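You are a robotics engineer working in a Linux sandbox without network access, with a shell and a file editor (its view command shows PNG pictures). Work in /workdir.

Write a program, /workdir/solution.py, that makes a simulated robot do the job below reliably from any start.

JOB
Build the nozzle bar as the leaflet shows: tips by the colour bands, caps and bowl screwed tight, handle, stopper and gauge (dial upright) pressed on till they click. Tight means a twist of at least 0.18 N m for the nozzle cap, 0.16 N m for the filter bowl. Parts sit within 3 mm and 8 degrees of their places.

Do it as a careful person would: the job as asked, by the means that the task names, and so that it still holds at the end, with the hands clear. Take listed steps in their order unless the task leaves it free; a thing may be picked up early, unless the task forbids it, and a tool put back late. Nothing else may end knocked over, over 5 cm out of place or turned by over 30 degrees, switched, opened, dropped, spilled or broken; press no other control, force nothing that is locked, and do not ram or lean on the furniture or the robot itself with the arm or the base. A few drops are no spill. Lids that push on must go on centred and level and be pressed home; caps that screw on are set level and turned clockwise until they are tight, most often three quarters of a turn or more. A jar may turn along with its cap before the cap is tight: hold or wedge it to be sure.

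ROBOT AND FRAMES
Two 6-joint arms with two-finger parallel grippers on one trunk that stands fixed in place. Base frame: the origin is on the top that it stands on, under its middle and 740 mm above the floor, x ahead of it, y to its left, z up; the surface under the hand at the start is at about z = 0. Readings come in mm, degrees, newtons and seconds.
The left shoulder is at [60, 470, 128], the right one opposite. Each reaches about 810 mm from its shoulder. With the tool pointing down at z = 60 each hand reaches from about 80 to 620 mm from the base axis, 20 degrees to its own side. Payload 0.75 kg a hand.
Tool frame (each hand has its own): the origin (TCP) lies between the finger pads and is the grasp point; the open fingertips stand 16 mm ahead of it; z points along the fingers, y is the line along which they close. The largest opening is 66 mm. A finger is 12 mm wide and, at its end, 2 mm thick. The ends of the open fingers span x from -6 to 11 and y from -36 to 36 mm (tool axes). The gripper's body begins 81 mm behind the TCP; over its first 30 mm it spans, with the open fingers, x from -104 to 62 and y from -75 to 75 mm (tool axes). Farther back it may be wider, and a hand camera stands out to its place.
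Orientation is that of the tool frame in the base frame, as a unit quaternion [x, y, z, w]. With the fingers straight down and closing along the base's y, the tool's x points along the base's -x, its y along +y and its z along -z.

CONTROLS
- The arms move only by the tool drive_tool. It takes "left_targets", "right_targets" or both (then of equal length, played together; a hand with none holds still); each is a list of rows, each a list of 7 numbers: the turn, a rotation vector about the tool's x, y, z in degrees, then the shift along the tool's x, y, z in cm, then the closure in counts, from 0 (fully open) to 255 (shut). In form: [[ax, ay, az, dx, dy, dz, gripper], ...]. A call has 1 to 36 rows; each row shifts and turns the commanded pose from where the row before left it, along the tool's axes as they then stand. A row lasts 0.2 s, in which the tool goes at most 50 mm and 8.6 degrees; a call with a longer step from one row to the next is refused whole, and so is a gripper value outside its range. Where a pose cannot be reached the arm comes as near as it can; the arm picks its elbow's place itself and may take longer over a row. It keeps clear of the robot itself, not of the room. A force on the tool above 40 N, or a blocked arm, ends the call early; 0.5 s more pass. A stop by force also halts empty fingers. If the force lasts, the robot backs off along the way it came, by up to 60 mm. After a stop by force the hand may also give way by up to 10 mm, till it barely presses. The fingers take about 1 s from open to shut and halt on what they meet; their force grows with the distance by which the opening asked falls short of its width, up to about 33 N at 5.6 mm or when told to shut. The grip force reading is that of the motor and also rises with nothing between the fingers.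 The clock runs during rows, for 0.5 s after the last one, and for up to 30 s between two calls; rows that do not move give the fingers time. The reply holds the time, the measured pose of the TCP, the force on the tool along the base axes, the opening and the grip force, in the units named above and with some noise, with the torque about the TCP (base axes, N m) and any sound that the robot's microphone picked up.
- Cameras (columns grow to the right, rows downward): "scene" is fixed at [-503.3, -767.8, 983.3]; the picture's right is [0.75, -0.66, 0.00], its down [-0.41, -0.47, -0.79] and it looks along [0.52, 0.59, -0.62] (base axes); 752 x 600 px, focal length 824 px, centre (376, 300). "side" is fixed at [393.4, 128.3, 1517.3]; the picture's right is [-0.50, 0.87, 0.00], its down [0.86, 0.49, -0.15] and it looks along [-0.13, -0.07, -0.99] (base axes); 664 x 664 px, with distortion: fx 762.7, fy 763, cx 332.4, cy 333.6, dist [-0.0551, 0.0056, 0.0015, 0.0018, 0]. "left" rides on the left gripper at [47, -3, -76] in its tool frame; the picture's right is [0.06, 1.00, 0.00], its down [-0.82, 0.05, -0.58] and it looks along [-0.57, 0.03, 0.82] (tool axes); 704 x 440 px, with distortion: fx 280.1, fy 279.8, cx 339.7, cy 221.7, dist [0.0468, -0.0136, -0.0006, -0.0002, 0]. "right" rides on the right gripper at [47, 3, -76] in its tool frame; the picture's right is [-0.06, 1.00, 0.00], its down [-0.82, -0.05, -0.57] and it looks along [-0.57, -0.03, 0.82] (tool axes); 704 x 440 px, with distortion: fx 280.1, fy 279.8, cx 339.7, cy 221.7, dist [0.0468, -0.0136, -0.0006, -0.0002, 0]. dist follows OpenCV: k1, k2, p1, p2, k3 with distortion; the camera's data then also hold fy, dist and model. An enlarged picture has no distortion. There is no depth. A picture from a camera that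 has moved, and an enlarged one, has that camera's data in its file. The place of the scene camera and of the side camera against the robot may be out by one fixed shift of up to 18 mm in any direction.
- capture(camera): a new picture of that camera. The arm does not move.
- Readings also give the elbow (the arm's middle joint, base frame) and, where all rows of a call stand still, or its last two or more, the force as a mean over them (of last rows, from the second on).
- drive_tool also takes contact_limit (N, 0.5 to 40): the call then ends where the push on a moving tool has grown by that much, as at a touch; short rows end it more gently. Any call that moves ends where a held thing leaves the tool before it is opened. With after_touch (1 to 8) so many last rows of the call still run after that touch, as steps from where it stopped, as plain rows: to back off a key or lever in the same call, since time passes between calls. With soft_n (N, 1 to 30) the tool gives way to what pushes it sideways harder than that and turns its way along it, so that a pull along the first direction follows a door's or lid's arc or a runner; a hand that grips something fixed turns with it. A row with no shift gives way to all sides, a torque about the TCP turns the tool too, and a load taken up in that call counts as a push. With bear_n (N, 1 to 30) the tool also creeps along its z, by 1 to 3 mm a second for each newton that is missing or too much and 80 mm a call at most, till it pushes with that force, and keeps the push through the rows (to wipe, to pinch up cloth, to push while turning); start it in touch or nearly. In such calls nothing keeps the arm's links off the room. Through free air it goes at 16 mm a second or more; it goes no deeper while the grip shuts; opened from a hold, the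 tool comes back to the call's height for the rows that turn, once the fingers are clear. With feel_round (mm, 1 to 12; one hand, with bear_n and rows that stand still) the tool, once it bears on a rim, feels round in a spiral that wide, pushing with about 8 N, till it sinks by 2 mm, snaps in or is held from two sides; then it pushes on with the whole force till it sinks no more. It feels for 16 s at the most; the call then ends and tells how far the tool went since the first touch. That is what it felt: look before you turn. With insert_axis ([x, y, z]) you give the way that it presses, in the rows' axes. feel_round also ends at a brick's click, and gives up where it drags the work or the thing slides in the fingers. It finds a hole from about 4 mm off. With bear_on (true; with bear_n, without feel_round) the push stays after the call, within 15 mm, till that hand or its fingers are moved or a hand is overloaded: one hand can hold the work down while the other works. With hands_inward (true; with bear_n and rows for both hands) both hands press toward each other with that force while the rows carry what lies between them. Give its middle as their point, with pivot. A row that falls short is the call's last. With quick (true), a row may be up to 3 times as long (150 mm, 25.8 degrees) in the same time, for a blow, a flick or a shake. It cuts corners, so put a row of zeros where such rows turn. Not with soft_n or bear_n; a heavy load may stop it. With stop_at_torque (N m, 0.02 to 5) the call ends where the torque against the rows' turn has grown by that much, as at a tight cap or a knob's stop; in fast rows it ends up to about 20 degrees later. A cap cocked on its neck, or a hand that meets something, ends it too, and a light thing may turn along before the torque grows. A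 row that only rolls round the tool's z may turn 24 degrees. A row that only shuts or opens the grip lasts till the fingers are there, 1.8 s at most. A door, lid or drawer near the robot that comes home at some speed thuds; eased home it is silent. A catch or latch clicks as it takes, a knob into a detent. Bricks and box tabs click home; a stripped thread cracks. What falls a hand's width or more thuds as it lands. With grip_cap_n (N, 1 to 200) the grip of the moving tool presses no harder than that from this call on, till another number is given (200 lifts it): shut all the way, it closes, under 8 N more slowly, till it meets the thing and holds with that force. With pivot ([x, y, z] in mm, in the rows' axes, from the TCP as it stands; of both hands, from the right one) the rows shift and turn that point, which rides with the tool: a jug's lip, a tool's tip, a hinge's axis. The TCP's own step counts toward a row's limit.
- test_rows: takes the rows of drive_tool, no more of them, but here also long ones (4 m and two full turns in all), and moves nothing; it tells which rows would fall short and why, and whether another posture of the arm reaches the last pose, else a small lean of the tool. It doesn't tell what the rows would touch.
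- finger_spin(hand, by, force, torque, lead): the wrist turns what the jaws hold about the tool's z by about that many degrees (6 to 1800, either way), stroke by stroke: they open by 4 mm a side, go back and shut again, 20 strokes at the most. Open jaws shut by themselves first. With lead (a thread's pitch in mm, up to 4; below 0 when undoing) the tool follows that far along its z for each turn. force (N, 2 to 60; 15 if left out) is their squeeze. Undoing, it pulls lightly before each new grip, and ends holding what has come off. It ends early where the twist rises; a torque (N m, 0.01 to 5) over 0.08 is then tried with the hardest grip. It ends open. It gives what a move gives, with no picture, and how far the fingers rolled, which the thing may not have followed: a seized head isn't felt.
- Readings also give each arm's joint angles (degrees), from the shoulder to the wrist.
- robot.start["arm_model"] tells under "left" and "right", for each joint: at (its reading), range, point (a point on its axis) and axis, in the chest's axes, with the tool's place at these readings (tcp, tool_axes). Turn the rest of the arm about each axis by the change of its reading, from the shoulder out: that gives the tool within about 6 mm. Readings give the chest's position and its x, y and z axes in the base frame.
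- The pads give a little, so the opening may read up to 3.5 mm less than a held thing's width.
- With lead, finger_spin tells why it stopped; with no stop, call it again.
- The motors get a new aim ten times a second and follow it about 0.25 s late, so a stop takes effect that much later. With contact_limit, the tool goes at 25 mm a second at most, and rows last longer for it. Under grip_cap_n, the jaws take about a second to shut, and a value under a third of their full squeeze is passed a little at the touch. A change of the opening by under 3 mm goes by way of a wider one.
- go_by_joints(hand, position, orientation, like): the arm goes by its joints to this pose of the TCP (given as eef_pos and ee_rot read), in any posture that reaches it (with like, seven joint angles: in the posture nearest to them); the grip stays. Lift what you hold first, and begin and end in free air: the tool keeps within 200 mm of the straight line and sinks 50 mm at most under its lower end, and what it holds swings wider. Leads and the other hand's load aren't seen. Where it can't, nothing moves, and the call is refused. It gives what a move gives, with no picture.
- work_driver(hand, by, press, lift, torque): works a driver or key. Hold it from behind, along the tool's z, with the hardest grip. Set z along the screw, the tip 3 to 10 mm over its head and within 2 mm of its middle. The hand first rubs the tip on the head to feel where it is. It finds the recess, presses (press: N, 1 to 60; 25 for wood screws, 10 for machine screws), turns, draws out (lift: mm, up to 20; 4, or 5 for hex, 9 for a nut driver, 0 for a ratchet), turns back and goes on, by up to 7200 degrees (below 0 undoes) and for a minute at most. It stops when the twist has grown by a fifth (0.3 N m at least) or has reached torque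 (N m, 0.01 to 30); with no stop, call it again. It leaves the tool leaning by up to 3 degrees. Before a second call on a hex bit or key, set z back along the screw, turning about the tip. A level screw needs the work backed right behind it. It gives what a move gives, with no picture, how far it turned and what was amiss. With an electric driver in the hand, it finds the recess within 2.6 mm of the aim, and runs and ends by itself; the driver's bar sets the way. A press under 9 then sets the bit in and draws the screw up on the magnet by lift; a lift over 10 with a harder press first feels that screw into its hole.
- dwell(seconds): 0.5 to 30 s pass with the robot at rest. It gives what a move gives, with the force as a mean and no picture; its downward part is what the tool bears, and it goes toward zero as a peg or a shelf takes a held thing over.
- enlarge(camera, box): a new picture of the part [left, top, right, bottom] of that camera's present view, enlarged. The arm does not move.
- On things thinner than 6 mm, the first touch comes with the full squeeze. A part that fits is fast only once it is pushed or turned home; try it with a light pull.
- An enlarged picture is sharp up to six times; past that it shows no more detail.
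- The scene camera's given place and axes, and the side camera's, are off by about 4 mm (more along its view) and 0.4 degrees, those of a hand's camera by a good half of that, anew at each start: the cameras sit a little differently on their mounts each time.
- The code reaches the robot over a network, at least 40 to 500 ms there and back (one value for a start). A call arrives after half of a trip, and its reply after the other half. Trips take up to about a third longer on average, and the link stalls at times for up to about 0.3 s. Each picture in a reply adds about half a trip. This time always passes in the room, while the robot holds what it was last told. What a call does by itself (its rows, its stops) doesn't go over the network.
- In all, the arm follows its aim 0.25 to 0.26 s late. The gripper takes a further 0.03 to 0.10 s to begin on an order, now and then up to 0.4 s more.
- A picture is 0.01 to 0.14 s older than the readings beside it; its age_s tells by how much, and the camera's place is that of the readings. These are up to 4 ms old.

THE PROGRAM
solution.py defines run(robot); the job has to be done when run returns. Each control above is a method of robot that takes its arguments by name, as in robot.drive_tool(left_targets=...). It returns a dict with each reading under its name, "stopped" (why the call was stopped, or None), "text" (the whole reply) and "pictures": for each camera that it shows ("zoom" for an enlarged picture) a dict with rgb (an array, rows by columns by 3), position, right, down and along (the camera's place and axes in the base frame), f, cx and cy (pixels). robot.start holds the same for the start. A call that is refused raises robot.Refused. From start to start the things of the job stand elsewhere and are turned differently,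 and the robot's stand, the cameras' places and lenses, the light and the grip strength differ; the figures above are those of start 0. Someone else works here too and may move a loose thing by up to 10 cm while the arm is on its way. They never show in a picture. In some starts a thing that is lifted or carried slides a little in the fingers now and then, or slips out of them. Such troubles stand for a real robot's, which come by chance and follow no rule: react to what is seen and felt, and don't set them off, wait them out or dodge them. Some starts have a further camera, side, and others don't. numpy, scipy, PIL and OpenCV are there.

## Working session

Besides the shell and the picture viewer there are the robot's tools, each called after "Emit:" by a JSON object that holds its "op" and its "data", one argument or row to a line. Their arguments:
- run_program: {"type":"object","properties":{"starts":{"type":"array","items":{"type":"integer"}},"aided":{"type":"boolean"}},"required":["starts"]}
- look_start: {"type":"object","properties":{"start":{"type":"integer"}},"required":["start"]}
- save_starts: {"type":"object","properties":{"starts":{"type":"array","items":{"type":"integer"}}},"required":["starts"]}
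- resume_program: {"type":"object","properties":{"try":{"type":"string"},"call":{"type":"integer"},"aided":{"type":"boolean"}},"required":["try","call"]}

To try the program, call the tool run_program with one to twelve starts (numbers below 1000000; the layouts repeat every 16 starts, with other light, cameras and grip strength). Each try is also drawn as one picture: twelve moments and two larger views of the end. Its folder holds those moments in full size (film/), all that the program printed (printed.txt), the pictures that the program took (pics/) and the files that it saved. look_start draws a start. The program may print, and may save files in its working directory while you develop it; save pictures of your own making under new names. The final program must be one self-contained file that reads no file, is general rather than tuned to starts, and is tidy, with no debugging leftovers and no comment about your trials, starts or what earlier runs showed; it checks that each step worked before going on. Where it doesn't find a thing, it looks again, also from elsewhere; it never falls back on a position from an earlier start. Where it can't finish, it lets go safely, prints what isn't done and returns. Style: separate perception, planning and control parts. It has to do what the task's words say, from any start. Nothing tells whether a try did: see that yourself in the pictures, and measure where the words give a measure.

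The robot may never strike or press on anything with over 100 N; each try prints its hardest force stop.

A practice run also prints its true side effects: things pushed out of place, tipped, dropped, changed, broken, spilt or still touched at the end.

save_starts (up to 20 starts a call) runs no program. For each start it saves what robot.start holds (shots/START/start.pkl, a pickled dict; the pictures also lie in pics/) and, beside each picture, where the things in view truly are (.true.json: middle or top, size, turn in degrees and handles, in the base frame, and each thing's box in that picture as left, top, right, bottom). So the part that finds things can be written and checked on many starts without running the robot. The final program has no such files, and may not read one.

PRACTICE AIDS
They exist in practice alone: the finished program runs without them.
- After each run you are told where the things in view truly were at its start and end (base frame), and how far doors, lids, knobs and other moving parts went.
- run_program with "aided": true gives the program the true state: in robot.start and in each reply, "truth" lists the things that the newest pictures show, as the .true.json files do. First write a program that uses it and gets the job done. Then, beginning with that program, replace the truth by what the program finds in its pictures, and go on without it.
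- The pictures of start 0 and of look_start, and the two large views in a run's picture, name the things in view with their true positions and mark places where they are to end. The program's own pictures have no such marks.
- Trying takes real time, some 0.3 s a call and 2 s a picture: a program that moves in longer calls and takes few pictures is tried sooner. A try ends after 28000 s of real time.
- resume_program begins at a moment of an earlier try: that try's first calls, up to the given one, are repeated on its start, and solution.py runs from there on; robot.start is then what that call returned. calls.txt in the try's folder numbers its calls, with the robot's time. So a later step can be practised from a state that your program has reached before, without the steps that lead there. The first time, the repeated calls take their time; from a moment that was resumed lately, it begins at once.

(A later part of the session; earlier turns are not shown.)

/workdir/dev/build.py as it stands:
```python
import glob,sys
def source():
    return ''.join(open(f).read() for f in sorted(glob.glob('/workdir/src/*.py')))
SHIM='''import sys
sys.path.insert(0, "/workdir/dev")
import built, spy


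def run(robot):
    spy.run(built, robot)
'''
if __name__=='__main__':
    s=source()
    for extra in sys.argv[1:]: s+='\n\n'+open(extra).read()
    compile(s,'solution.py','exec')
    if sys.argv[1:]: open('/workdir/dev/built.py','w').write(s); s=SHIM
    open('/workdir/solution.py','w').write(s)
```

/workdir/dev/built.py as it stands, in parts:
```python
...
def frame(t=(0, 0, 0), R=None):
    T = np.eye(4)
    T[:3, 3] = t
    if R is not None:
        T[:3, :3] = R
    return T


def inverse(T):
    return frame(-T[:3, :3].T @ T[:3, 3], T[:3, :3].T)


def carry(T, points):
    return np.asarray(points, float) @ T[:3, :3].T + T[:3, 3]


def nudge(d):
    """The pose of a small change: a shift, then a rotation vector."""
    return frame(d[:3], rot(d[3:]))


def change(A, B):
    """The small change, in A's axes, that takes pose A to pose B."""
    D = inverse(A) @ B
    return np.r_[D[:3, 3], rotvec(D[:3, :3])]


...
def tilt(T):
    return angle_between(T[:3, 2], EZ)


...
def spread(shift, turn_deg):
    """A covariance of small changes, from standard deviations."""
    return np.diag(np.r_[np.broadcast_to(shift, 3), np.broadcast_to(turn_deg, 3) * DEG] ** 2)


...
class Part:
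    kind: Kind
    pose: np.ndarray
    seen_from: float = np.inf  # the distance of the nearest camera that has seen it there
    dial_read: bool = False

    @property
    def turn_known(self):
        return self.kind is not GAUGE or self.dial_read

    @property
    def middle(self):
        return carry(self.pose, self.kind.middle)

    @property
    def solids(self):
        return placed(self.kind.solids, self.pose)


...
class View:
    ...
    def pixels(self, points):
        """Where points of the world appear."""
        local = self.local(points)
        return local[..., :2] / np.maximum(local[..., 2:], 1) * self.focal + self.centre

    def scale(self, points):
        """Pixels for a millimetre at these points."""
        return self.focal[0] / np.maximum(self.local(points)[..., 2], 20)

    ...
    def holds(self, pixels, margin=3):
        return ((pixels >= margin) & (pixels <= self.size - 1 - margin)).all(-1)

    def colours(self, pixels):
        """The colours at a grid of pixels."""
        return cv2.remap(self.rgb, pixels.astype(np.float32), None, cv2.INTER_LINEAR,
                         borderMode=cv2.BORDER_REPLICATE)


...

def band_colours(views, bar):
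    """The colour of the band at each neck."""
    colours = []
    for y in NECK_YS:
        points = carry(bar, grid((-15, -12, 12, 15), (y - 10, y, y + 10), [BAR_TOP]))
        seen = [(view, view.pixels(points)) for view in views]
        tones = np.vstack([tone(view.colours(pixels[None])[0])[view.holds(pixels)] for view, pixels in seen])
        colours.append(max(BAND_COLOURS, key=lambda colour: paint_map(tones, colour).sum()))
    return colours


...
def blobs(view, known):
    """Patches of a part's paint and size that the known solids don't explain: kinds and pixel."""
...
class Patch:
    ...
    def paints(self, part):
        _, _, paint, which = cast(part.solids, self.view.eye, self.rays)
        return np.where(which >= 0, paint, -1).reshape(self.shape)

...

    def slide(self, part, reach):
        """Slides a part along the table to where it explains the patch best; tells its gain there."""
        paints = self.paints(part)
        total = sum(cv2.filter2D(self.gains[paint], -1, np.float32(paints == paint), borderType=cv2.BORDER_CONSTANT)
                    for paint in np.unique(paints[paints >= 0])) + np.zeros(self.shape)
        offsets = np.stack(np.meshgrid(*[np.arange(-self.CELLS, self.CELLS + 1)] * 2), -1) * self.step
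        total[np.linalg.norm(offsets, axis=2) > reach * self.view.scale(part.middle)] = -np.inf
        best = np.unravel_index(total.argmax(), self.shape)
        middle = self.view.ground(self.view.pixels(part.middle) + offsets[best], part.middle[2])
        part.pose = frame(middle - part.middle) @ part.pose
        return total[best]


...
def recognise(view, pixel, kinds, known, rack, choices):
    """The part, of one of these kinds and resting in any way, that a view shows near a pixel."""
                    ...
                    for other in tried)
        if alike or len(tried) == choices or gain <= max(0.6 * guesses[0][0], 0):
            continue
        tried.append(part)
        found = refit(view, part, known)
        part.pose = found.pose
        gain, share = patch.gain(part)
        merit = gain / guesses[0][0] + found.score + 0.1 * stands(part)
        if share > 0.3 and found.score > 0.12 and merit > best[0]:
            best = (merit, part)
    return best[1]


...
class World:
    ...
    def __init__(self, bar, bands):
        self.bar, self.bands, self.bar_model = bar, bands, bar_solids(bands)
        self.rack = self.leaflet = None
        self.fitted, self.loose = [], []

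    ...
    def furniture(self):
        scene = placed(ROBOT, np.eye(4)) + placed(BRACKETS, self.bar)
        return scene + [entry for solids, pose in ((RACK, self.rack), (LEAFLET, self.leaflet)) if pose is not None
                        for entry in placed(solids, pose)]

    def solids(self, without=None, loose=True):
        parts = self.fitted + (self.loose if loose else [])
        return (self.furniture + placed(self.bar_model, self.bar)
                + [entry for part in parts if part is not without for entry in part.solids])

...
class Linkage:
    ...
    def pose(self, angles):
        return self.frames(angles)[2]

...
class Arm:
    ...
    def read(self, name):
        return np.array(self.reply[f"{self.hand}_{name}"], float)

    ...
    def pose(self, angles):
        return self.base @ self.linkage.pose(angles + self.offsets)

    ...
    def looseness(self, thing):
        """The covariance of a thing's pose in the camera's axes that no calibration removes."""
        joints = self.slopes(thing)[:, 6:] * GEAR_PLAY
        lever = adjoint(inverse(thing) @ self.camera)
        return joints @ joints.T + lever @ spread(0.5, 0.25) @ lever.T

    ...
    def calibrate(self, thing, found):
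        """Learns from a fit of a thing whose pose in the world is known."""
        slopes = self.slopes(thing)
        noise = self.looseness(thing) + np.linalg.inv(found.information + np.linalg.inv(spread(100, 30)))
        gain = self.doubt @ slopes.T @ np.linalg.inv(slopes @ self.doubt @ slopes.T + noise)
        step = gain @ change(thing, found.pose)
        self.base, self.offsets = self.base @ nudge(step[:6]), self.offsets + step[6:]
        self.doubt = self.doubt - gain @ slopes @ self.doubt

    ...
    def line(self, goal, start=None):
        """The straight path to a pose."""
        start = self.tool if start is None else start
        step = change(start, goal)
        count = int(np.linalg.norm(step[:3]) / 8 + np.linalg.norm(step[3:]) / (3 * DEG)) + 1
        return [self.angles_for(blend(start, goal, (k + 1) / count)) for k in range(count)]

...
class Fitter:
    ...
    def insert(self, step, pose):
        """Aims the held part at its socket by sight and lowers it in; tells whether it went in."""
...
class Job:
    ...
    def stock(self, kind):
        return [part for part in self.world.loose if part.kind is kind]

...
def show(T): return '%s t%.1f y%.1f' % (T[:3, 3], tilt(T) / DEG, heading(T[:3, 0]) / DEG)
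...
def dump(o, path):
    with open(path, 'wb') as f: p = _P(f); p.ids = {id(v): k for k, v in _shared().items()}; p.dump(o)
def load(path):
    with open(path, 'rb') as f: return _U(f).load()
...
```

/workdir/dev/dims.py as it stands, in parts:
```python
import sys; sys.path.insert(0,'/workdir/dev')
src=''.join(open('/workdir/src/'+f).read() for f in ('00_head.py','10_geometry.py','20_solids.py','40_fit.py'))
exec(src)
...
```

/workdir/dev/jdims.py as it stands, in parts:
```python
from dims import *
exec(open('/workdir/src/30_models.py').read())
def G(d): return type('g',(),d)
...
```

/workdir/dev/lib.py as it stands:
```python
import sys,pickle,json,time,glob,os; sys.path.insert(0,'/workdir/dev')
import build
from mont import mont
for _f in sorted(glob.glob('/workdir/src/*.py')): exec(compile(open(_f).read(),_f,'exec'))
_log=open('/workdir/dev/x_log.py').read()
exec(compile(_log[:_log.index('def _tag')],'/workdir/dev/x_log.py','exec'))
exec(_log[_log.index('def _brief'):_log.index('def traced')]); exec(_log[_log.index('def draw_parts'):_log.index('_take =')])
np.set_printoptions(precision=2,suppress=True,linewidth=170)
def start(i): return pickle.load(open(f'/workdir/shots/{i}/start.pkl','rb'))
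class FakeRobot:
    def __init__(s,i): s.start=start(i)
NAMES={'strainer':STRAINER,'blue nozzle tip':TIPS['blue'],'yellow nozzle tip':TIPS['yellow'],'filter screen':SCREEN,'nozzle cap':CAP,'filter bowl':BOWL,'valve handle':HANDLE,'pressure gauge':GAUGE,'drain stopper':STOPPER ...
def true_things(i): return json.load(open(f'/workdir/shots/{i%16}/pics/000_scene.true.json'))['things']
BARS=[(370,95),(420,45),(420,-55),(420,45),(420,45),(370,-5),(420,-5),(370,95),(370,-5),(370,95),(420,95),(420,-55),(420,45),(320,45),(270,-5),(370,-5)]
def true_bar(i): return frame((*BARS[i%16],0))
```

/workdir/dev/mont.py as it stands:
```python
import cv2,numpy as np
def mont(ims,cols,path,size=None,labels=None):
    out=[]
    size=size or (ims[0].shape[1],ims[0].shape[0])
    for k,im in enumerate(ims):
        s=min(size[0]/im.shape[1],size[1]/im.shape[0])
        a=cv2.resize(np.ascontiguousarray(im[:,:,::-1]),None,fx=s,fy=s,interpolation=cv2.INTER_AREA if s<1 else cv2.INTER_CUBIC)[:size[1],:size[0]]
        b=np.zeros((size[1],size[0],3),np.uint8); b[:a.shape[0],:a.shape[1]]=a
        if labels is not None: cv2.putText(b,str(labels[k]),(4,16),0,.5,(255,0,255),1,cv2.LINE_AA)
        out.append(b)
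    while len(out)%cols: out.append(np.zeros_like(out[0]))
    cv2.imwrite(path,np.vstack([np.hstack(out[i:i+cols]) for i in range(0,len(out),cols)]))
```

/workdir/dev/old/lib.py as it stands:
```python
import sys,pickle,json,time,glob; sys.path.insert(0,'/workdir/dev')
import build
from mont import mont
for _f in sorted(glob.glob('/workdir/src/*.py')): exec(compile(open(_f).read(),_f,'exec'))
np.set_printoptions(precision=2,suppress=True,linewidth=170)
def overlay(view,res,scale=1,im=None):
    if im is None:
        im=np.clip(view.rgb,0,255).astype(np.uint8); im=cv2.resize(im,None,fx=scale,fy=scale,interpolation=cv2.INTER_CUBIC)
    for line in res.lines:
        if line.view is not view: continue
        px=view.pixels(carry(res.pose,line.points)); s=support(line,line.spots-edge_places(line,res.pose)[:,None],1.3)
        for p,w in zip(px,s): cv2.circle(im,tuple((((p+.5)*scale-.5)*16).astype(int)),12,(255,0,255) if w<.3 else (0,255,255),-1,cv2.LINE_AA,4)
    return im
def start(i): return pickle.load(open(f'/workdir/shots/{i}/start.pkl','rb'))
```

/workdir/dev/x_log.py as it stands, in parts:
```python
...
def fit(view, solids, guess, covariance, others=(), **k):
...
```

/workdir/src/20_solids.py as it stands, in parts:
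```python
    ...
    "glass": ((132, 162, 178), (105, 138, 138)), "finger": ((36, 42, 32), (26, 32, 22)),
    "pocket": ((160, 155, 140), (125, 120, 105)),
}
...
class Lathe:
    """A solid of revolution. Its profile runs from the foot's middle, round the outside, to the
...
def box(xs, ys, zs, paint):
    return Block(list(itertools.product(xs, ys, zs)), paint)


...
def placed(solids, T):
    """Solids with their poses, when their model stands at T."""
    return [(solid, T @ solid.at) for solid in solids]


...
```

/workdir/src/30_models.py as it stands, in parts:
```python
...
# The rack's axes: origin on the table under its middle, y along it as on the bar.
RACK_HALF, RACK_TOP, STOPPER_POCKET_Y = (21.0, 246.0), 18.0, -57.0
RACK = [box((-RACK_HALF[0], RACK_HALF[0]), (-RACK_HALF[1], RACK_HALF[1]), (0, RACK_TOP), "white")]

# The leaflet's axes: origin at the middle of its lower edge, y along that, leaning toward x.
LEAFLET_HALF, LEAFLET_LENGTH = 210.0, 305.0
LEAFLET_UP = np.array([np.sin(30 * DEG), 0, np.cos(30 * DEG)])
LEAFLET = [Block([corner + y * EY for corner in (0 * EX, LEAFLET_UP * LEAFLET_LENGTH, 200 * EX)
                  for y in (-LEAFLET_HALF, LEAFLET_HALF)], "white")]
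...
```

View /workdir/pics/s.png

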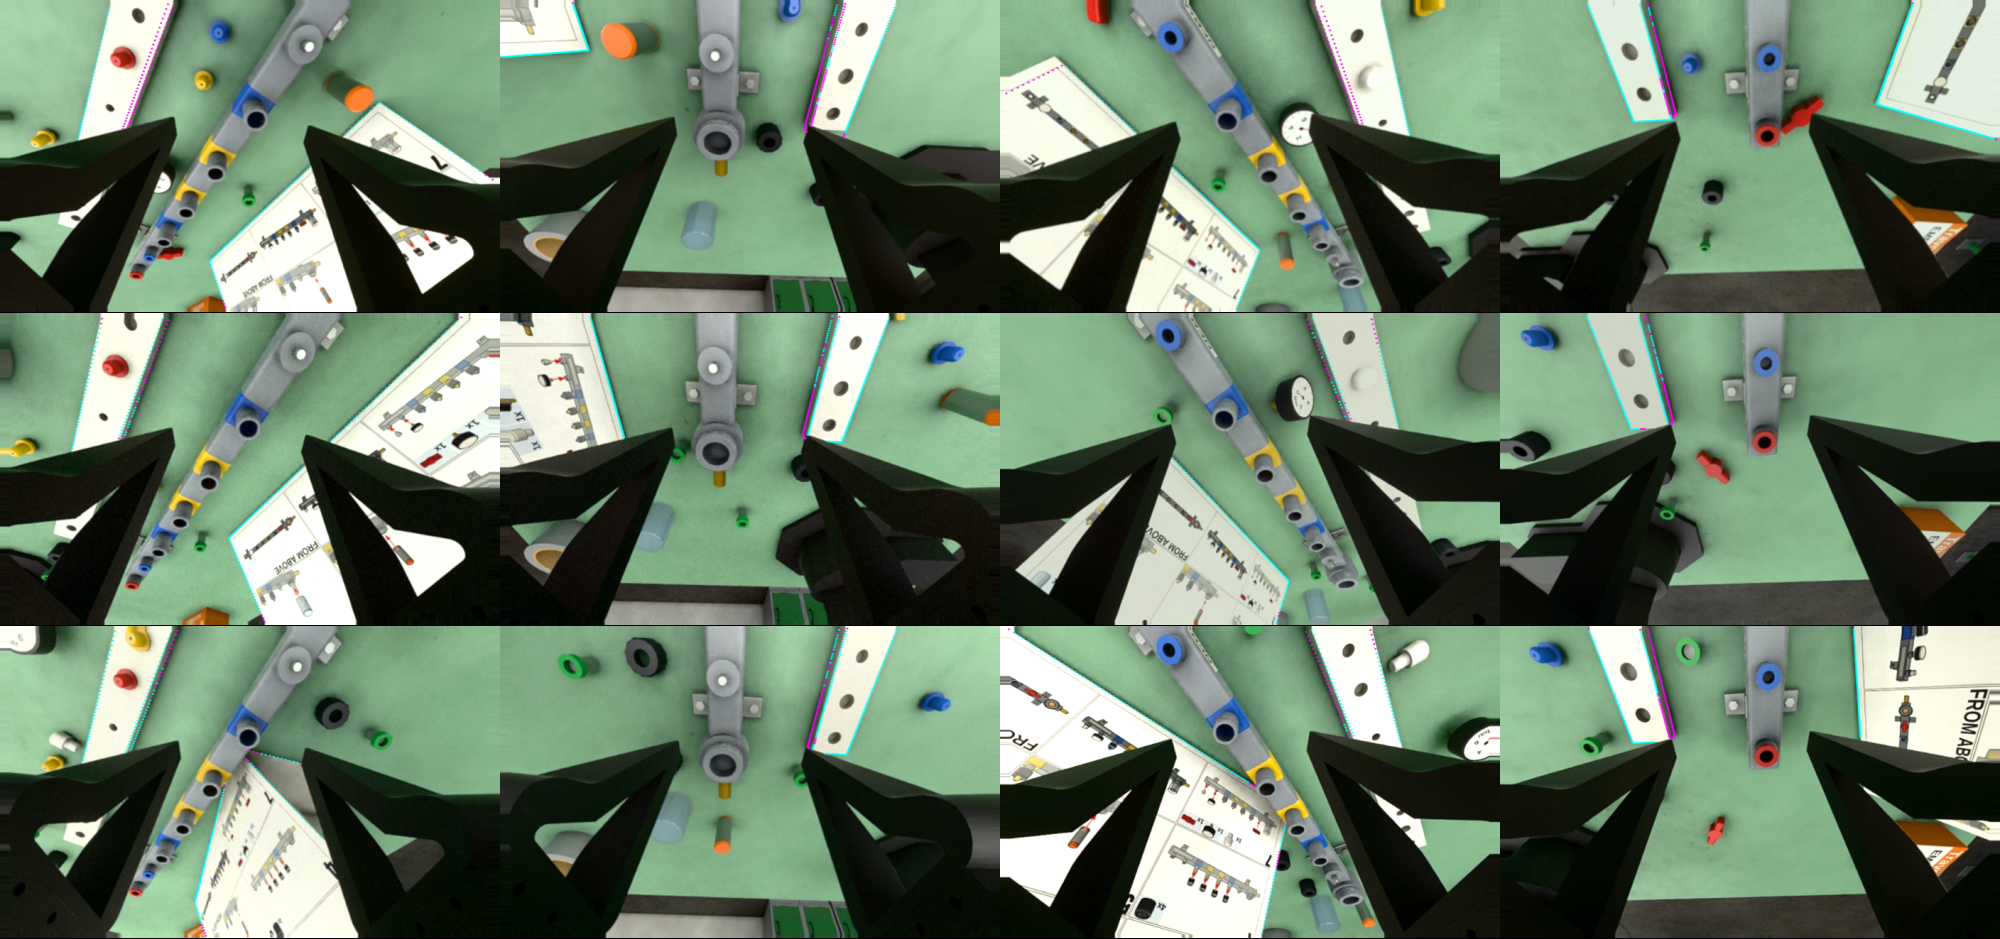

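```bash
cd /workdir/dev && cat > t_rack.py <<'EOF'
from lib import *
rows=[]
for d in ['../runs/016_start13','../runs/016_start14']:
    i=int(d.split('start')[1]); data=[load(f) for f in sorted(glob.glob(d+'/f*stock.pkl'))]
    w=data[0][0]; views=[v for _,v in data]
    ys,xs=np.arange(-280,280,.3),np.arange(-160,-90,.3)
    P=np.stack([*np.meshgrid(xs,ys,indexing='ij'),np.full((len(xs),len(ys)),18.)],-1)
    for v in views[:4]:
        px=v.pixels(carry(w.bar,P)); im=np.clip(v.colours(px)*v.holds(px)[...,None],0,255).astype(np.uint8)
        for y in range(-270,280,10): cv2.line(im,(int((y+280)/.3),0),(int((y+280)/.3),14 if y%50 else 30),(255,0,0),1)
        for x in range(-160,-90,5): 
            for c in range(0,im.shape[1],333): cv2.line(im,(c,int((x+160)/.3)),(c+(8 if x%10 else 16),int((x+160)/.3)),(255,0,0),1)
        rows.append(im)
cv2.imwrite('../pics/s.png',np.vstack(rows)[:,:,::-1])
EOF
python3 t_rack.py
```

```text
(no output)
```

View /workdir/pics/s.png

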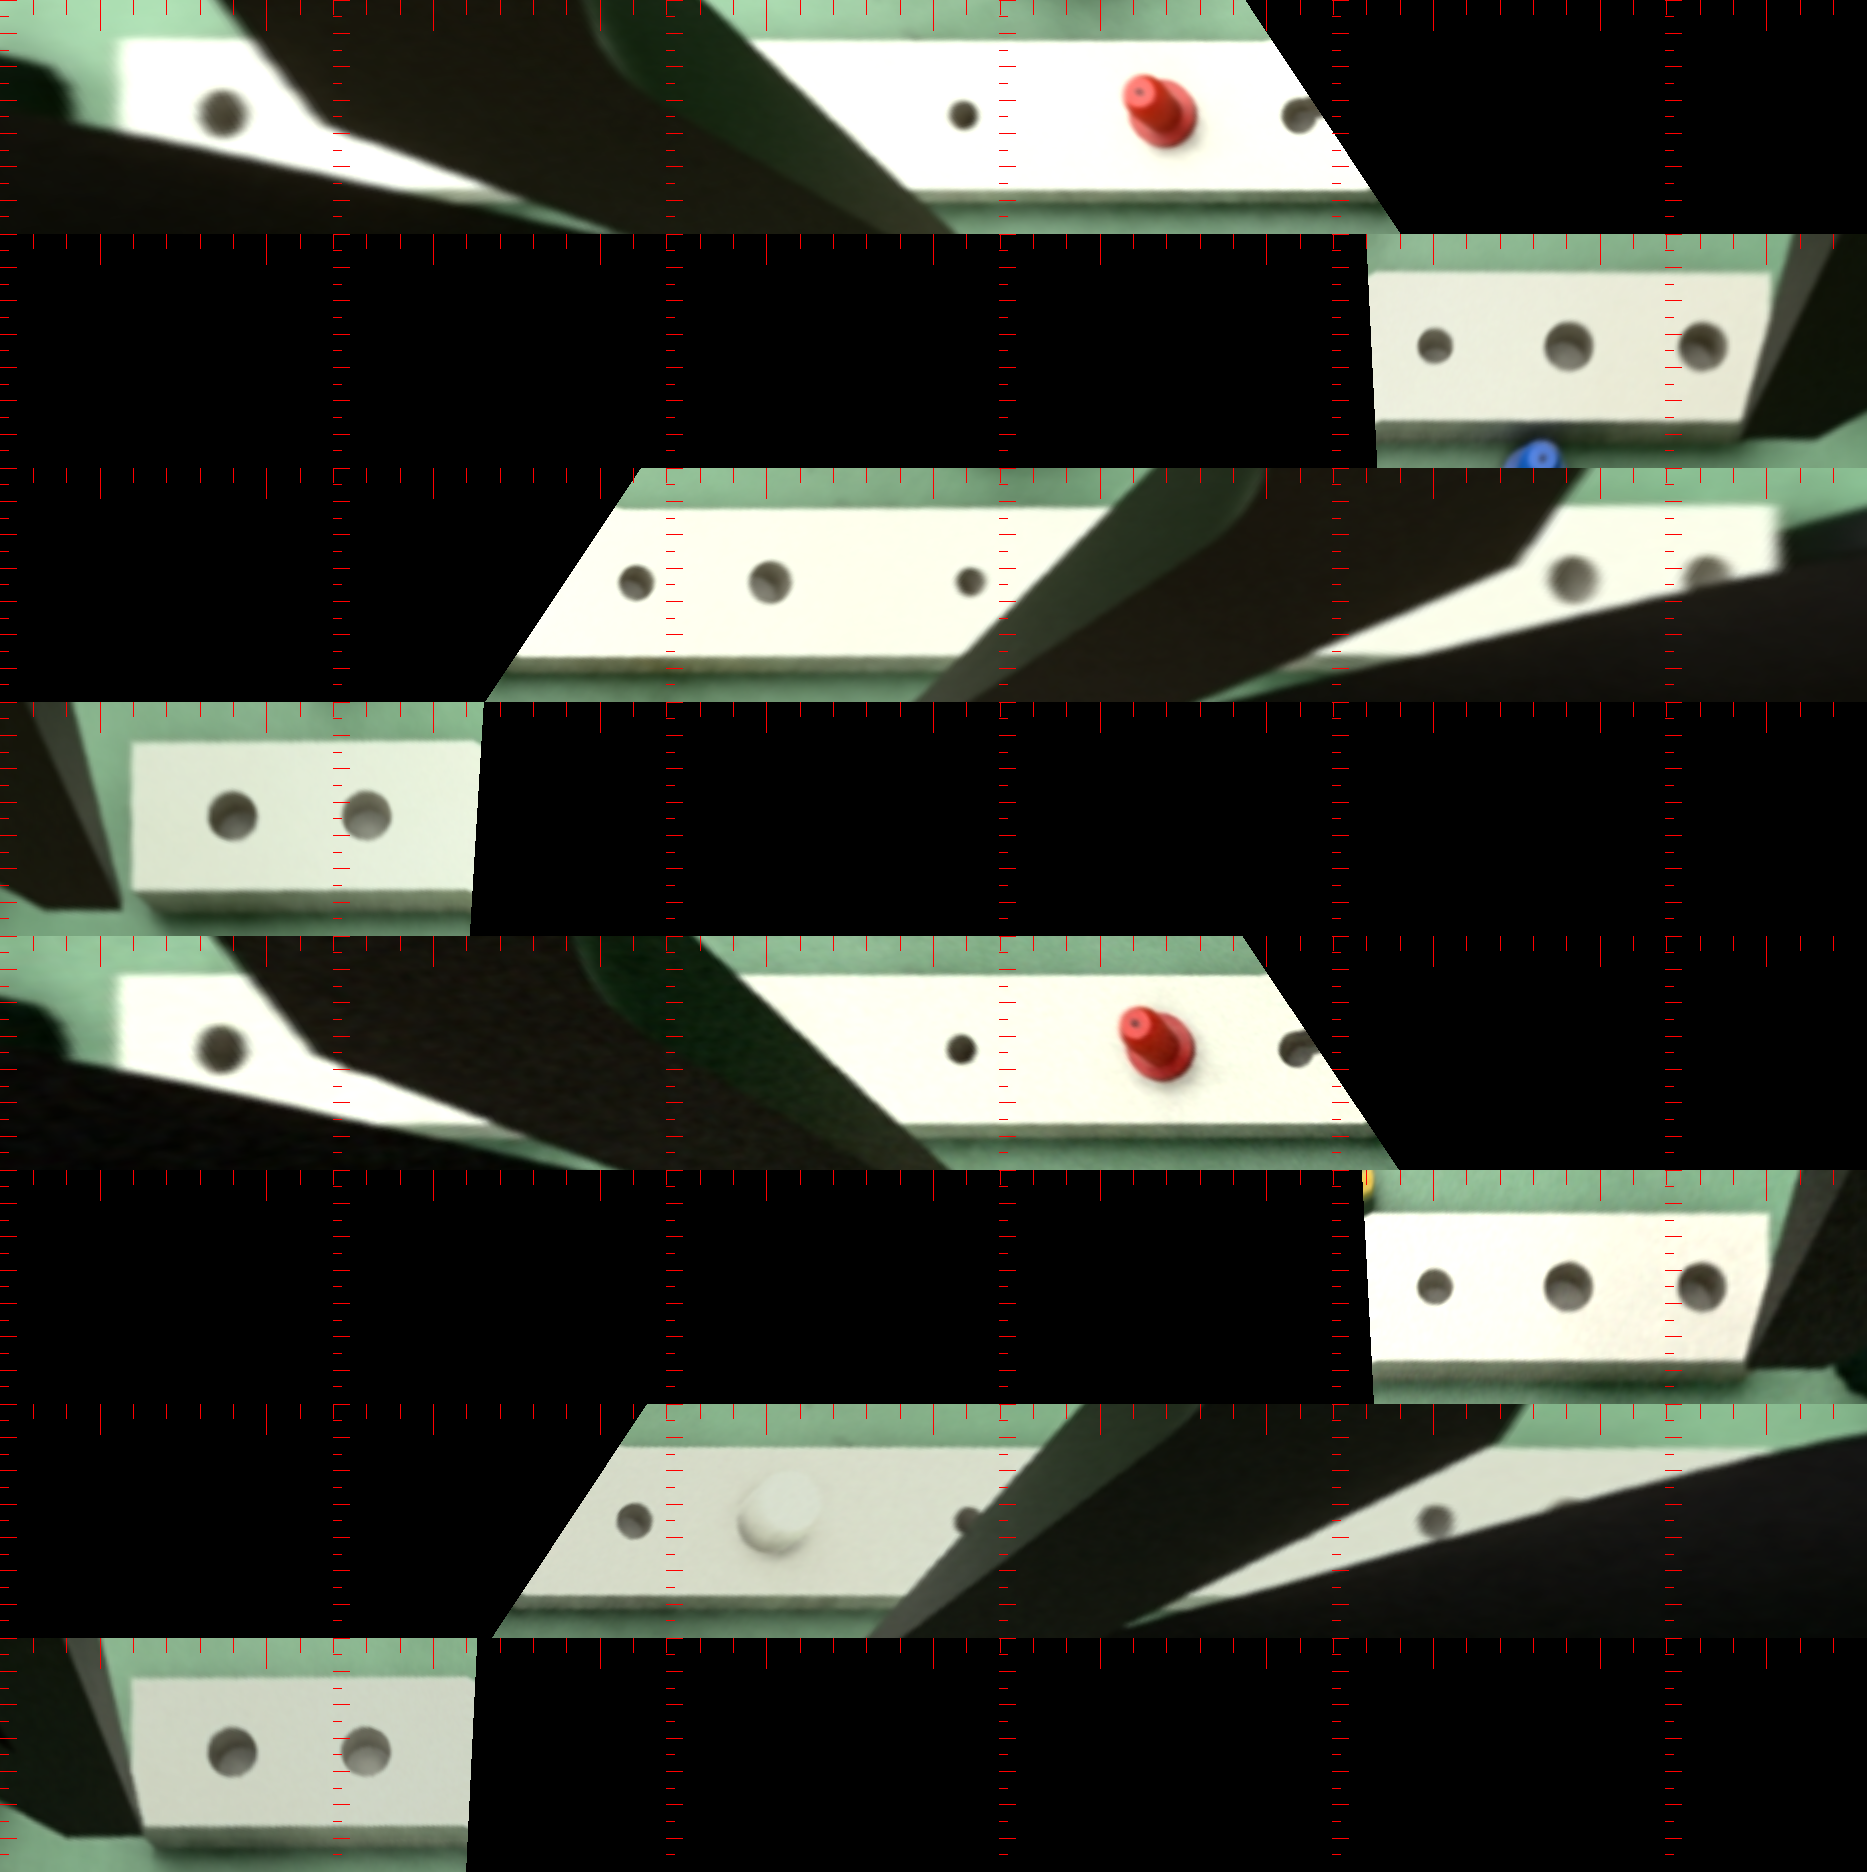

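```bash
cd /workdir && python3 - <<'EOF'
def sub(p,a,b,n=1):
    p='/workdir/src/'+p; s=open(p).read(); assert a in s,(p,a); open(p,'w').write(s.replace(a,b,n))
sub('30_models.py','''RACK_HALF, RACK_TOP, STOPPER_POCKET_Y = (21.0, 246.0), 18.0, -57.0
RACK = [box((-RACK_HALF[0], RACK_HALF[0]), (-RACK_HALF[1], RACK_HALF[1]), (0, RACK_TOP), "white")]
''','''RACK_HALF, RACK_TOP, STOPPER_POCKET_Y = (22.5, 245.5), 18.0, -55.0
POCKETS = {225: 7.4, 185: 7.4, 145: 5.4, 105: 5.4, 65: 5.4, 5: 4.4, -55: 6.4, -95: 5.4, -135: 5.4, -175: 7.4, -215: 7.4}
RACK = [box((-RACK_HALF[0], RACK_HALF[0]), (-RACK_HALF[1], RACK_HALF[1]), (0, RACK_TOP), "white"),
        *[Lathe((0, 0), (radius, 0, "pocket"), (radius, 0.1, "pocket"), (0, 0.1, "pocket"), at=frame((0, y, RACK_TOP)))
          for y, radius in POCKETS.items()]]
''')
sub('30_models.py','LEAFLET_HALF, LEAFLET_LENGTH = 210.0, 305.0','LEAFLET_HALF, LEAFLET_LENGTH = 215.0, 305.0')
sub('20_solids.py','"pocket": ((160, 155, 140), (125, 120, 105))','"pocket": ((115, 110, 95), (115, 110, 95))')
EOF
cat > dev/t_furn.py <<'EOF'
from lib import *
def fit_level(views,solids,pose,shift,turn,others):
    for _ in range(2):
        cov=spread((shift,shift,1.5),(.3,.3,turn))
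        fits=[fit(v,solids,pose,cov,others) for v in views]
        infos=[np.linalg.inv(np.linalg.inv(f.information+np.linalg.inv(spread(100,30)))+spread(1,.2))*(f.score>.3) for f in fits]
        flat=[0,1,5]
        A=(sum(infos)+np.linalg.inv(cov))[np.ix_(flat,flat)]; b=sum(I@change(pose,f.pose) for I,f in zip(infos,fits))[flat]
        d=np.zeros(6); d[flat]=np.linalg.solve(A,b); pose=pose@nudge(d); shift/=3; turn/=3
    return pose,fits
for d in sorted(glob.glob('../runs/01[56]_*')):
    i=int(d.split('start')[1]); data=[load(f) for f in sorted(glob.glob(d+'/f*stock.pkl'))]
    w=data[0][0]; views=[v for _,v in data][:4]
    B=true_bar(i)@inverse(w.bar)
    r,fr=fit_level(views,RACK,w.rack,5,1,placed(w.bar_model,w.bar)); l,fl=fit_level(views,LEAFLET,w.leaflet,15,4,placed(w.bar_model,w.bar))
    print(i,'rack',show(inverse(w.bar)@r),np.array([f.score for f in fr]),'leaf',show(B@l),np.array([f.score for f in fl]),[(f.pose[:3,3]-l[:3,3]).round() for f in fl])
EOF
cd dev; python3 t_furn.py
```

```text
0 rack [-125.86    5.06    0.  ] t0.0 y-0.0 [0.54 0.67 0.56 0.62] leaf [507.77  65.44   0.  ] t0.0 y-0.2 [0.76 0.69 0.77 0.77] [array([-0., -4.,  0.]), array([-1., -3., -0.]), array([ 0.,  4., -0.]), array([ 0.,  3., -0.])]
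9 rack [-125.55    4.61    0.  ] t0.0 y0.0 [0.38 0.66 0.71 0.66] leaf [529.81  83.12   0.  ] t0.0 y4.6 [0.81 0.72 0.85 0.76] [array([-0., -3., -0.]), array([ 1., -3., -0.]), array([-1.,  4., -0.]), array([ 0.,  3., -0.])]
11 rack [-126.14    5.33    0.  ] t0.0 y-0.0 [0.5  0.64 0.7  0.64] leaf [581.12 -43.65   0.  ] t0.0 y-0.8 [0.79 0.64 0.8  0.72] [array([-0., -3., -1.]), array([-0., -3., -0.]), array([ 0.,  4., -1.]), array([-2.,  2., -0.])]
12 rack [-125.85    5.14    0.  ] t0.0 y-0.0 [0.35 0.66 0.72 0.63] leaf [567.82 135.35   0.  ] t0.0 y-5.3 [0.75 0.55 0.83 0.  ] [array([ 0., -1.,  0.]), array([ 1., -0.,  0.]), array([-0.,  2.,  0.]), array([ 0., -0.,  0.])]
13 rack [-126.17    5.19    0.  ] t0.0 y0.0 [0.59 0.67 0.76 0.68] leaf [397.43  -9.7    0.  ] t0.0 y-12.4 [0.75 0.58 0.76 0.53] [array([ 1., -3.,  0.]), array([ 0., -3., -0.]), array([1., 6., 1.]), array([ 1.,  4., -0.])]
14 rack [-125.88    4.84    0.  ] t0.0 y-0.0 [0.54 0.7  0.57 0.71] leaf [390.75  92.43   0.  ] t0.0 y-1.6 [0.76 0.54 0.79 0.  ] [array([-1.,  0., -0.]), array([1., 0., 0.]), array([0., 1., 0.]), array([0., 0., 0.])]
5 rack [-125.73    4.99    0.  ] t0.0 y-0.0 [0.45 0.67 0.62 0.64] leaf [531.45 -62.9    0.  ] t0.0 y-2.9 [0.76 0.68 0.74 0.6 ] [array([ 0., -3.,  0.]), array([ 0., -2.,  0.]), array([ 0.,  6., -0.]), array([-0.,  0., -0.])]
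6 rack [-126.06    4.96    0.  ] t0.0 y0.1 [0.46 0.7  0.69 0.59] leaf [ 500.8  -145.52    0.  ] t0.0 y19.2 [0.77 0.   0.61 0.59] [array([-0., -3.,  0.]), array([ 3., -9.,  0.]), array([-0.,  4.,  1.]), array([ 4., -9.,  0.])]
```

```bash
cd /workdir && cat > dev/ed.py <<'EOF'
def sub(p,a,b,n=1):
    import glob
    p=glob.glob('/workdir/src/'+p+'*')[0]; s=open(p).read(); assert a in s,(p,a); open(p,'w').write(s.replace(a,b,n))
def between(p,a,b,new):
    import glob
    p=glob.glob('/workdir/src/'+p+'*')[0]; s=open(p).read(); i=s.index(a); j=s.index(b,i+1) if b else len(s); open(p,'w').write(s[:i]+new+s[j:])
EOF
python3 - <<'EOF'
import sys; sys.path.insert(0,'/workdir/dev')
from ed import *
sub('30','215.0, 305.0','212.0, 305.0')
sub('50','''def band_colours(''','''def fit_level(views, solids, pose, shift, turn_deg, others):
    """Fits a thing that stands level on the table to several views."""
    free = [0, 1, 5]
    for share in (1, 0.3):
        covariance = spread((shift * share, shift * share, 1.5), (0.3, 0.3, turn_deg * share))
        information, pull = np.linalg.inv(covariance), np.zeros(6)
        for view in views:
            found = fit(view, solids, pose, covariance, others)
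            if found.score > 0.3:
                weight = np.linalg.inv(found.covariance + spread(1, 0.2))
                information, pull = information + weight, pull + weight @ change(pose, found.pose)
        x, y, turn = np.linalg.solve(information[np.ix_(free, free)], pull[free])
        pose = pose @ frame((x, y, 0), rot(EZ * turn))
    return pose


def band_colours(''')
sub('40','''    @property
    def count(self):''','''    @property
    def covariance(self):
        return np.linalg.inv(self.information + np.linalg.inv(spread(100, 30)))

    @property
    def count(self):''')
sub('70','noise = self.looseness(thing) + np.linalg.inv(found.information + np.linalg.inv(spread(100, 30)))','noise = self.looseness(thing) + found.covariance')
sub('55','''    def slide(self, part, reach):''','''    def spill(self, part):
        """The share of the cells round a part that show its paint too."""
        cells = np.uint8(self.paints(part) >= 0)
        width = 1 + 2 * int(np.ceil(2 / self.step))
        inner, outer = (cv2.dilate(cells, np.ones((size, size))) for size in (width, width + 4))
        ring = (outer > inner) & self.clear
        return (self.gains[PAINT[part.kind.paint]][ring] > 0.3).sum() / (ring.sum() + 1)

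    def slide(self, part, reach):''')
sub('55','''        if share > 0.3 and found.score > 0.12 and merit > best[0]:''','''        part.dbg = (share, found.score, found.count, patch.spill(part), gain * (patch.step / view.scale(part.middle)) ** 2)
        if share > 0.3 and found.score > 0.12 and merit > best[0]:''')
sub('57','self.rack = self.leaflet = None','self.base, self.rack, self.leaflet = np.eye(4), None, None')
sub('57','placed(ROBOT, np.eye(4))','placed(ROBOT, self.base)')
EOF
cat > dev/t_det.py <<'EOF'
from lib import *
STOP={0:(245,45),14:(145,-55)}
def prep(d):
    data=[load(f) for f in sorted(glob.glob(d+'/f*stock.pkl'))]
    w=data[0][0]; views=[v for _,v in data]; i=int(d.split('start')[1]); w.loose=[]
    w.base=w.bar@inverse(true_bar(i)); others=placed(w.bar_model,w.bar)
    w.rack=fit_level(views[:4],RACK,w.rack,5,1,others); w.leaflet=fit_level(views[:4],LEAFLET,w.leaflet,15,4,others)
    return i,w,views
def match(i,w,p):
    m=carry(inverse(w.base),p.middle)
    T=[t for t in true_things(i) if NAMES[t['name']] is p.kind and np.hypot(*(m-t['centre'])[:2])<15]
    return m,(T[0] if T else None)
if __name__=='__main__':
  rows=[]
  for d in sorted(glob.glob('../runs/01[56]_*')):
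    i,w,views=prep(d); known=w.solids(loose=False)
    for n,v in enumerate(views):
        for kinds,px in blobs(v,known):
            p=recognise(v,px,kinds,known,w.rack,2)
            if p:
                m,t=match(i,w,p)
                if p.kind is TIPS['red'] and np.hypot(*(m[:2]-np.add(BARS[i%16],(-125,70))))<10: continue
                rows.append((i,n,p.kind.name,bool(t),m,p.seen_from,tilt(p.pose)/DEG,t and t['tilt'],t and np.linalg.norm(m-t['centre']),*p.dbg))
  pickle.dump(rows,open('det.pkl','wb'))
  good=np.array([(r[5],r[8],abs(r[6]-r[7]),*r[9:]) for r in rows if r[3]])
  print(len(good),'dist err tilterr share score count spill gain'); print(np.quantile(good,[0,.02,.1,.5,.9,.98,1],axis=0))
  for r in rows:
    if not r[3] or abs(r[6]-r[7])>12: print(r[0],r[1],r[2],r[3],r[4].round(),'d%.0f t%.0f'%r[5:7],np.array(r[9:]))
EOF
cd dev; time python3 t_det.py
```

```text
463 dist err tilterr share score count spill gain
[[ 220.31    0.12    0.      0.3     0.26   11.      0.     61.92]
 [ 229.24    0.47    0.01    0.32    0.36   26.      0.    190.27]
 [ 261.54    0.8     0.03    0.42    0.46   38.      0.    262.8 ]
 [ 336.98    1.93    0.08    0.69    0.61   65.      0.    490.33]
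 [ 593.31    5.49    0.3     0.9     0.76   95.8     0.   1111.27]
 [ 752.04   11.23   84.7     0.93    0.8   110.      0.1  1365.99]
 [ 851.9    16.23  107.42    0.98    0.92  121.      0.3  1848.57]]
0 0 stopper False [335.  26.  14.] d317 t0 [  0.66   0.21  31.     0.   277.96]
0 2 filter bowl False [407. 536.  29.] d634 t0 [   0.36    0.67   15.      0.   1112.64]
0 2 stopper False [337.  69.   9.] d252 t79 [  0.63   0.13  54.     0.37 312.18]
0 7 filter bowl False [416. 534.  23.] d557 t85 [   0.35    0.46   48.      0.   1284.23]
0 8 nozzle cap False [-120.  330.   11.] d549 t0 [  0.55   0.44  12.     0.   542.12]
0 8 filter bowl True [406. 532.  24.] d480 t85 [   0.3     0.42   53.      0.   1105.75]
0 10 filter screen False [ 598. -404.   12.] d437 t91 [  0.32   0.39  26.     0.07 361.84]
0 13 nozzle cap False [-120.  259.   12.] d950 t0 [  0.74   0.36   9.     0.19 536.26]
0 14 strainer False [450.  92.  16.] d709 t0 [  0.48   0.77  41.     0.   312.19]
0 14 strainer False [128.  33.  15.] d793 t0 [  0.43   0.8   40.     0.   283.69]
0 14 filter screen False [ 633. -437.   29.] d277 t0 [  0.53   0.13  90.     0.27 591.24]
0 14 yellow tip False [177.  31.  13.] d734 t0 [  0.84   0.62  42.     0.   357.41]
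9 0 stopper False [293. 131.  14.] d253 t0 [  0.43   0.56  28.     0.   148.29]
9 4 stopper False [465. 440.  10.] d262 t82 [  0.34   0.41  42.     0.   177.31]
9 4 stopper False [715. 569.   9.] d364 t81 [  0.46   0.16  37.     0.23 229.62]
9 7 stopper False [186. 108.  10.] d262 t80 [  0.6    0.26  38.     0.09 331.55]
9 8 pressure gauge False [ -73. -445.   19.] d848 t180 [   0.8     0.18   31.      0.27 1136.82]
9 8 stopper False [291. 130.  13.] d305 t0 [  0.38   0.58  37.     0.   157.04]
9 10 pressure gauge False [ 642. -401.   14.] d341 t51 [   0.45    0.15   86.      0.08 1075.11]
9 10 pressure gauge False [ 628. -372.   19.] d321 t0 [  0.36   0.12 101.     0.1  838.85]
9 10 pressure gauge False [ 761. -447.   21.] d429 t91 [   0.76    0.17   39.      0.41 1149.71]
9 10 filter screen False [ 639. -416.   28.] d345 t0 [  0.35   0.13  90.     0.07 638.17]
9 11 blue tip True [311. -53.   8.] d336 t104 [  0.9    0.64  35.     0.   315.25]
9 11 filter bowl False [465. 479.  26.] d798 t91 [   0.33    0.38   37.      0.   1119.03]
9 11 filter screen False [ 643. -329.   12.] d402 t89 [  0.43   0.13  62.     0.34 724.65]
9 11 stopper False [ 656. -323.   13.] d467 t0 [  0.65   0.13  42.     0.52 450.75]
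9 12 filter bowl True [462. 462.  24.] d852 t88 [  0.32   0.49  21.     0.   811.64]
9 12 stopper False [194. 131.  10.] d490 t79 [  0.49   0.31  36.     0.04 246.78]
9 12 stopper False [291. 130.  14.] d512 t0 [  0.34   0.57  32.     0.   179.87]
9 14 pressure gauge False [-102.  248.   20.] d907 t180 [  0.75   0.16  23.     0.2  859.87]
9 15 pressure gauge False [ 612. -354.   16.] d307 t49 [  0.4    0.13  84.     0.1  845.01]
9 15 pressure gauge False [ 603. -372.   15.] d304 t49 [  0.39   0.12  84.     0.05 813.01]
11 0 nozzle cap True [ 393. -466.   16.] d589 t92 [  0.62   0.85  17.     0.   483.05]
11 0 stopper False [216. -48.  15.] d305 t0 [  0.76   0.12  54.     0.7  545.01]
11 0 stopper False [354.  35.  13.] d227 t0 [  0.56   0.6   43.     0.   233.14]
11 1 strainer False [108. 687.   9.] d688 t84 [  0.58   0.12  43.     0.62 404.63]
11 4 stopper False [695. 380.  14.] d359 t0 [  0.49   0.25  34.     0.25 234.47]
11 9 nozzle cap False [602. 613.  11.] d492 t0 [  0.36   0.68   8.     0.   350.18]
11 10 filter screen False [ 662. -480.   11.] d408 t91 [  0.51   0.15  48.     0.39 599.49]
11 11 filter bowl False [407. 364.  26.] d684 t92 [   0.34    0.39   46.      0.   1209.65]
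11 11 stopper False [355.  37.  13.] d405 t0 [  0.38   0.64  35.     0.   188.04]
11 12 filter bowl True [409. 355.  23.] d739 t85 [   0.34    0.52   45.      0.   1298.06]
11 12 stopper False [239.  -2.  14.] d397 t0 [  0.69   0.23  36.     0.45 333.38]
11 14 pressure gauge False [-64. 173.  22.] d860 t90 [   0.7     0.16   31.      0.21 1095.66]
11 15 stopper False [172.  37.  10.] d743 t82 [  0.58   0.38  26.     0.09 351.75]
12 0 nozzle cap False [ 809. -346.   12.] d717 t0 [  0.53   0.37  11.     0.09 372.91]
12 0 stopper False [200.   5.  11.] d348 t81 [  0.69   0.13  40.     0.35 460.97]
12 0 stopper False [451. -20.   9.] d328 t83 [  0.37   0.59  26.     0.   122.46]
12 2 filter bowl True [472. 332.  23.] d502 t84 [   0.32    0.32   42.      0.   1114.96]
12 2 stopper False [198.  55.  14.] d331 t0 [  0.72   0.12  52.     0.63 525.61]
12 2 stopper False [451.  -9.  14.] d260 t0 [  0.46   0.62  28.     0.   154.78]
12 9 nozzle cap False [ 811. -522.   12.] d879 t0 [  0.54   0.23  10.     0.01 379.37]
12 9 yellow tip False [ 628. -471.   12.] d788 t0 [  0.54   0.14  41.     0.62 238.1 ]
12 10 stopper False [452.  -7.  14.] d350 t0 [  0.32   0.4   40.     0.   176.54]
12 12 blue tip True [ 204. -134.    8.] d318 t107 [  0.89   0.7   42.     0.   312.7 ]
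12 12 stopper False [229.  79.  11.] d457 t80 [  0.65   0.37  31.     0.45 336.13]
13 2 stopper False [106.  96.  15.] d355 t0 [  0.66   0.18  48.     0.52 463.58]
13 4 stopper False [624. 501.  11.] d317 t82 [  0.35   0.32  36.     0.33 156.2 ]
13 7 stopper False [ 90. -16.  13.] d326 t0 [  0.35   0.5   47.     0.   235.94]
13 8 stopper False [94. 62. 14.] d431 t0 [  0.65   0.2   36.     0.42 320.19]
13 8 stopper False [ 74. -23.   9.] d474 t82 [  0.37   0.53  18.     0.   103.36]
13 9 nozzle cap True [ 195. -246.   17.] d666 t89 [  0.62   0.6   44.     0.   618.97]
13 10 filter screen False [ 555. -474.   11.] d437 t91 [  0.46   0.18  50.     0.32 620.13]
13 11 stopper False [124. 123.  11.] d485 t79 [  0.64   0.2   30.     0.36 346.52]
13 11 stopper False [194. 694.  10.] d1019 t80 [  0.45   0.26   9.     0.   211.11]
13 14 filter screen False [ 593. -476.   29.] d247 t1 [  0.39   0.18  88.     0.15 286.21]
14 0 nozzle cap False [ 658. -398.   12.] d717 t0 [  0.63   0.48  11.     0.11 447.4 ]
14 1 pressure gauge False [155. 650.  21.] d537 t90 [  0.59   0.15  63.     0.5  770.71]
14 1 yellow tip False [-56. 209.   8.] d390 t106 [ 0.3   0.25 12.    0.   94.44]
14 2 filter bowl False [381. 420.  26.] d629 t91 [   0.34    0.38   43.      0.   1157.47]
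14 2 stopper False [200. -63.  10.] d246 t77 [  0.57   0.25  49.     0.38 304.39]
14 9 filter screen False [ 533. -396.   28.] d299 t0 [  0.42   0.14  56.     0.24 498.65]
14 10 stopper False [200. -59.  10.] d320 t80 [  0.46   0.2   50.     0.2  314.58]
14 11 filter bowl True [378. 407.  22.] d770 t86 [   0.33    0.47   39.      0.   1171.78]
14 11 stopper False [213. -67.  14.] d340 t0 [  0.59   0.13  32.     0.45 252.59]
14 11 stopper False [245. 634.   8.] d942 t80 [  0.53   0.19  27.     0.27 329.81]
14 11 stopper False [285. 627.  10.] d947 t80 [  0.49   0.18  17.     0.12 214.41]
5 0 nozzle cap False [412. 107.  16.] d248 t90 [  0.4    0.15  44.     0.   323.58]
5 0 filter screen False [ 594. -452.   11.] d715 t88 [  0.43   0.16  50.     0.46 554.82]
5 0 stopper False [186. -28.  13.] d327 t0 [  0.33   0.53  47.     0.   211.65]
5 0 stopper False [225. -10.  27.] d289 t80 [  0.49   0.16  47.     0.   200.38]
5 2 nozzle cap False [761. 369.  12.] d710 t0 [  0.7    0.42  11.     0.1  489.14]
5 2 pressure gauge False [636. 456.  19.] d671 t180 [  0.41   0.15  19.     0.26 419.92]
5 2 stopper False [187. -24.  13.] d300 t0 [  0.51   0.51  54.     0.   338.83]
5 2 stopper False [216.  34.   9.] d318 t80 [  0.49   0.28  16.     0.   159.88]
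5 4 pressure gauge False [651. 452.  20.] d314 t86 [  0.32   0.15  93.     0.03 487.5 ]
5 4 stopper False [467. 409.  10.] d268 t78 [  0.57   0.25  57.     0.2  324.12]
5 9 stopper False [190. -23.  16.] d527 t0 [  0.57   0.29  27.     0.3  312.21]
5 10 pressure gauge False [ 760. -448.   21.] d427 t90 [   0.72    0.21   28.      0.21 1030.51]
5 11 filter screen False [ 603. -493.   13.] d467 t90 [  0.36   0.37  23.     0.1  378.13]
5 11 stopper False [187. -24.  13.] d348 t0 [  0.48   0.64  52.     0.   345.38]
5 12 pressure gauge False [761. 345.  20.] d888 t180 [  0.54   0.49  10.     0.03 554.61]
5 12 pressure gauge False [617. 457.  19.] d871 t180 [  0.31   0.17   9.     0.19 306.94]
5 12 filter bowl False [485. 444.  29.] d818 t0 [  0.31   0.59   9.     0.   797.02]
5 12 stopper False [187. -27.  13.] d367 t0 [  0.44   0.63  37.     0.   200.61]
5 12 stopper False [263.  25.  28.] d418 t82 [  0.57   0.36  32.     0.   208.69]
5 12 yellow tip True [ 180. -118.    8.] d312 t106 [  0.94   0.62  39.     0.   321.71]
5 14 pressure gauge False [-111.  236.   21.] d916 t91 [  0.33   0.37  13.     0.02 451.59]
5 14 red tip False [ 379. -337.   12.] d308 t0 [  0.69   0.23  44.     0.   186.16]
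5 15 blue tip False [187. 202.   8.] d875 t106 [  0.59   0.64   8.     0.   138.84]
5 15 red tip False [222. 106.  12.] d775 t0 [  0.52   0.51  27.     0.   141.07]
5 15 stopper False [165.   6.   9.] d729 t80 [  0.36   0.65  24.     0.   158.63]
5 15 stopper False [186.  97.  10.] d800 t81 [  0.57   0.29  28.     0.08 336.2 ]
6 0 filter screen False [ 653. -498.   10.] d730 t88 [  0.61   0.13  27.     0.22 458.89]
6 0 stopper False [199.  41.  15.] d317 t0 [  0.68   0.12  36.     0.16 428.97]
6 0 stopper False [245. -57.   9.] d345 t87 [  0.4    0.55  57.     0.   259.08]
6 1 pressure gauge False [137. 652.  22.] d645 t90 [  0.44   0.17  23.     0.16 482.93]
6 1 filter bowl True [497. 359.  25.] d319 t84 [   0.31    0.44   50.      0.   1025.75]
6 2 pressure gauge False [674. 457.  18.] d644 t180 [  0.33   0.2   16.     0.19 334.87]
6 2 stopper False [245. -54.   9.] d284 t89 [  0.56   0.61  67.     0.   391.49]
6 8 stopper False [182.  56.  14.] d380 t0 [  0.63   0.26  29.     0.01 297.74]
6 9 pressure gauge False [ 624. -690.   19.] d930 t180 [  0.3    0.2    8.     0.   334.64]
6 11 stopper False [246. -53.   9.] d327 t82 [  0.56   0.64  36.     0.   333.48]
6 11 stopper False [210.  96.  11.] d437 t80 [  0.69   0.22  36.     0.   440.86]
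6 12 nozzle cap False [403. 192.  15.] d569 t91 [  0.33   0.13  34.     0.13 321.36]
6 12 blue tip True [ 225. -156.    9.] d316 t107 [  0.93   0.73  40.     0.   306.  ]
6 12 stopper False [247. -53.   9.] d374 t84 [  0.5    0.71  34.     0.   243.27]
6 12 stopper False [219. 106.  11.] d479 t79 [  0.75   0.28  33.     0.23 378.45]
6 15 stopper False [ 636. -523.   10.] d275 t81 [  0.65   0.12  47.     0.5  399.13]
real	2m21.167s
user	2m25.802s
sys	0m0.768s
```

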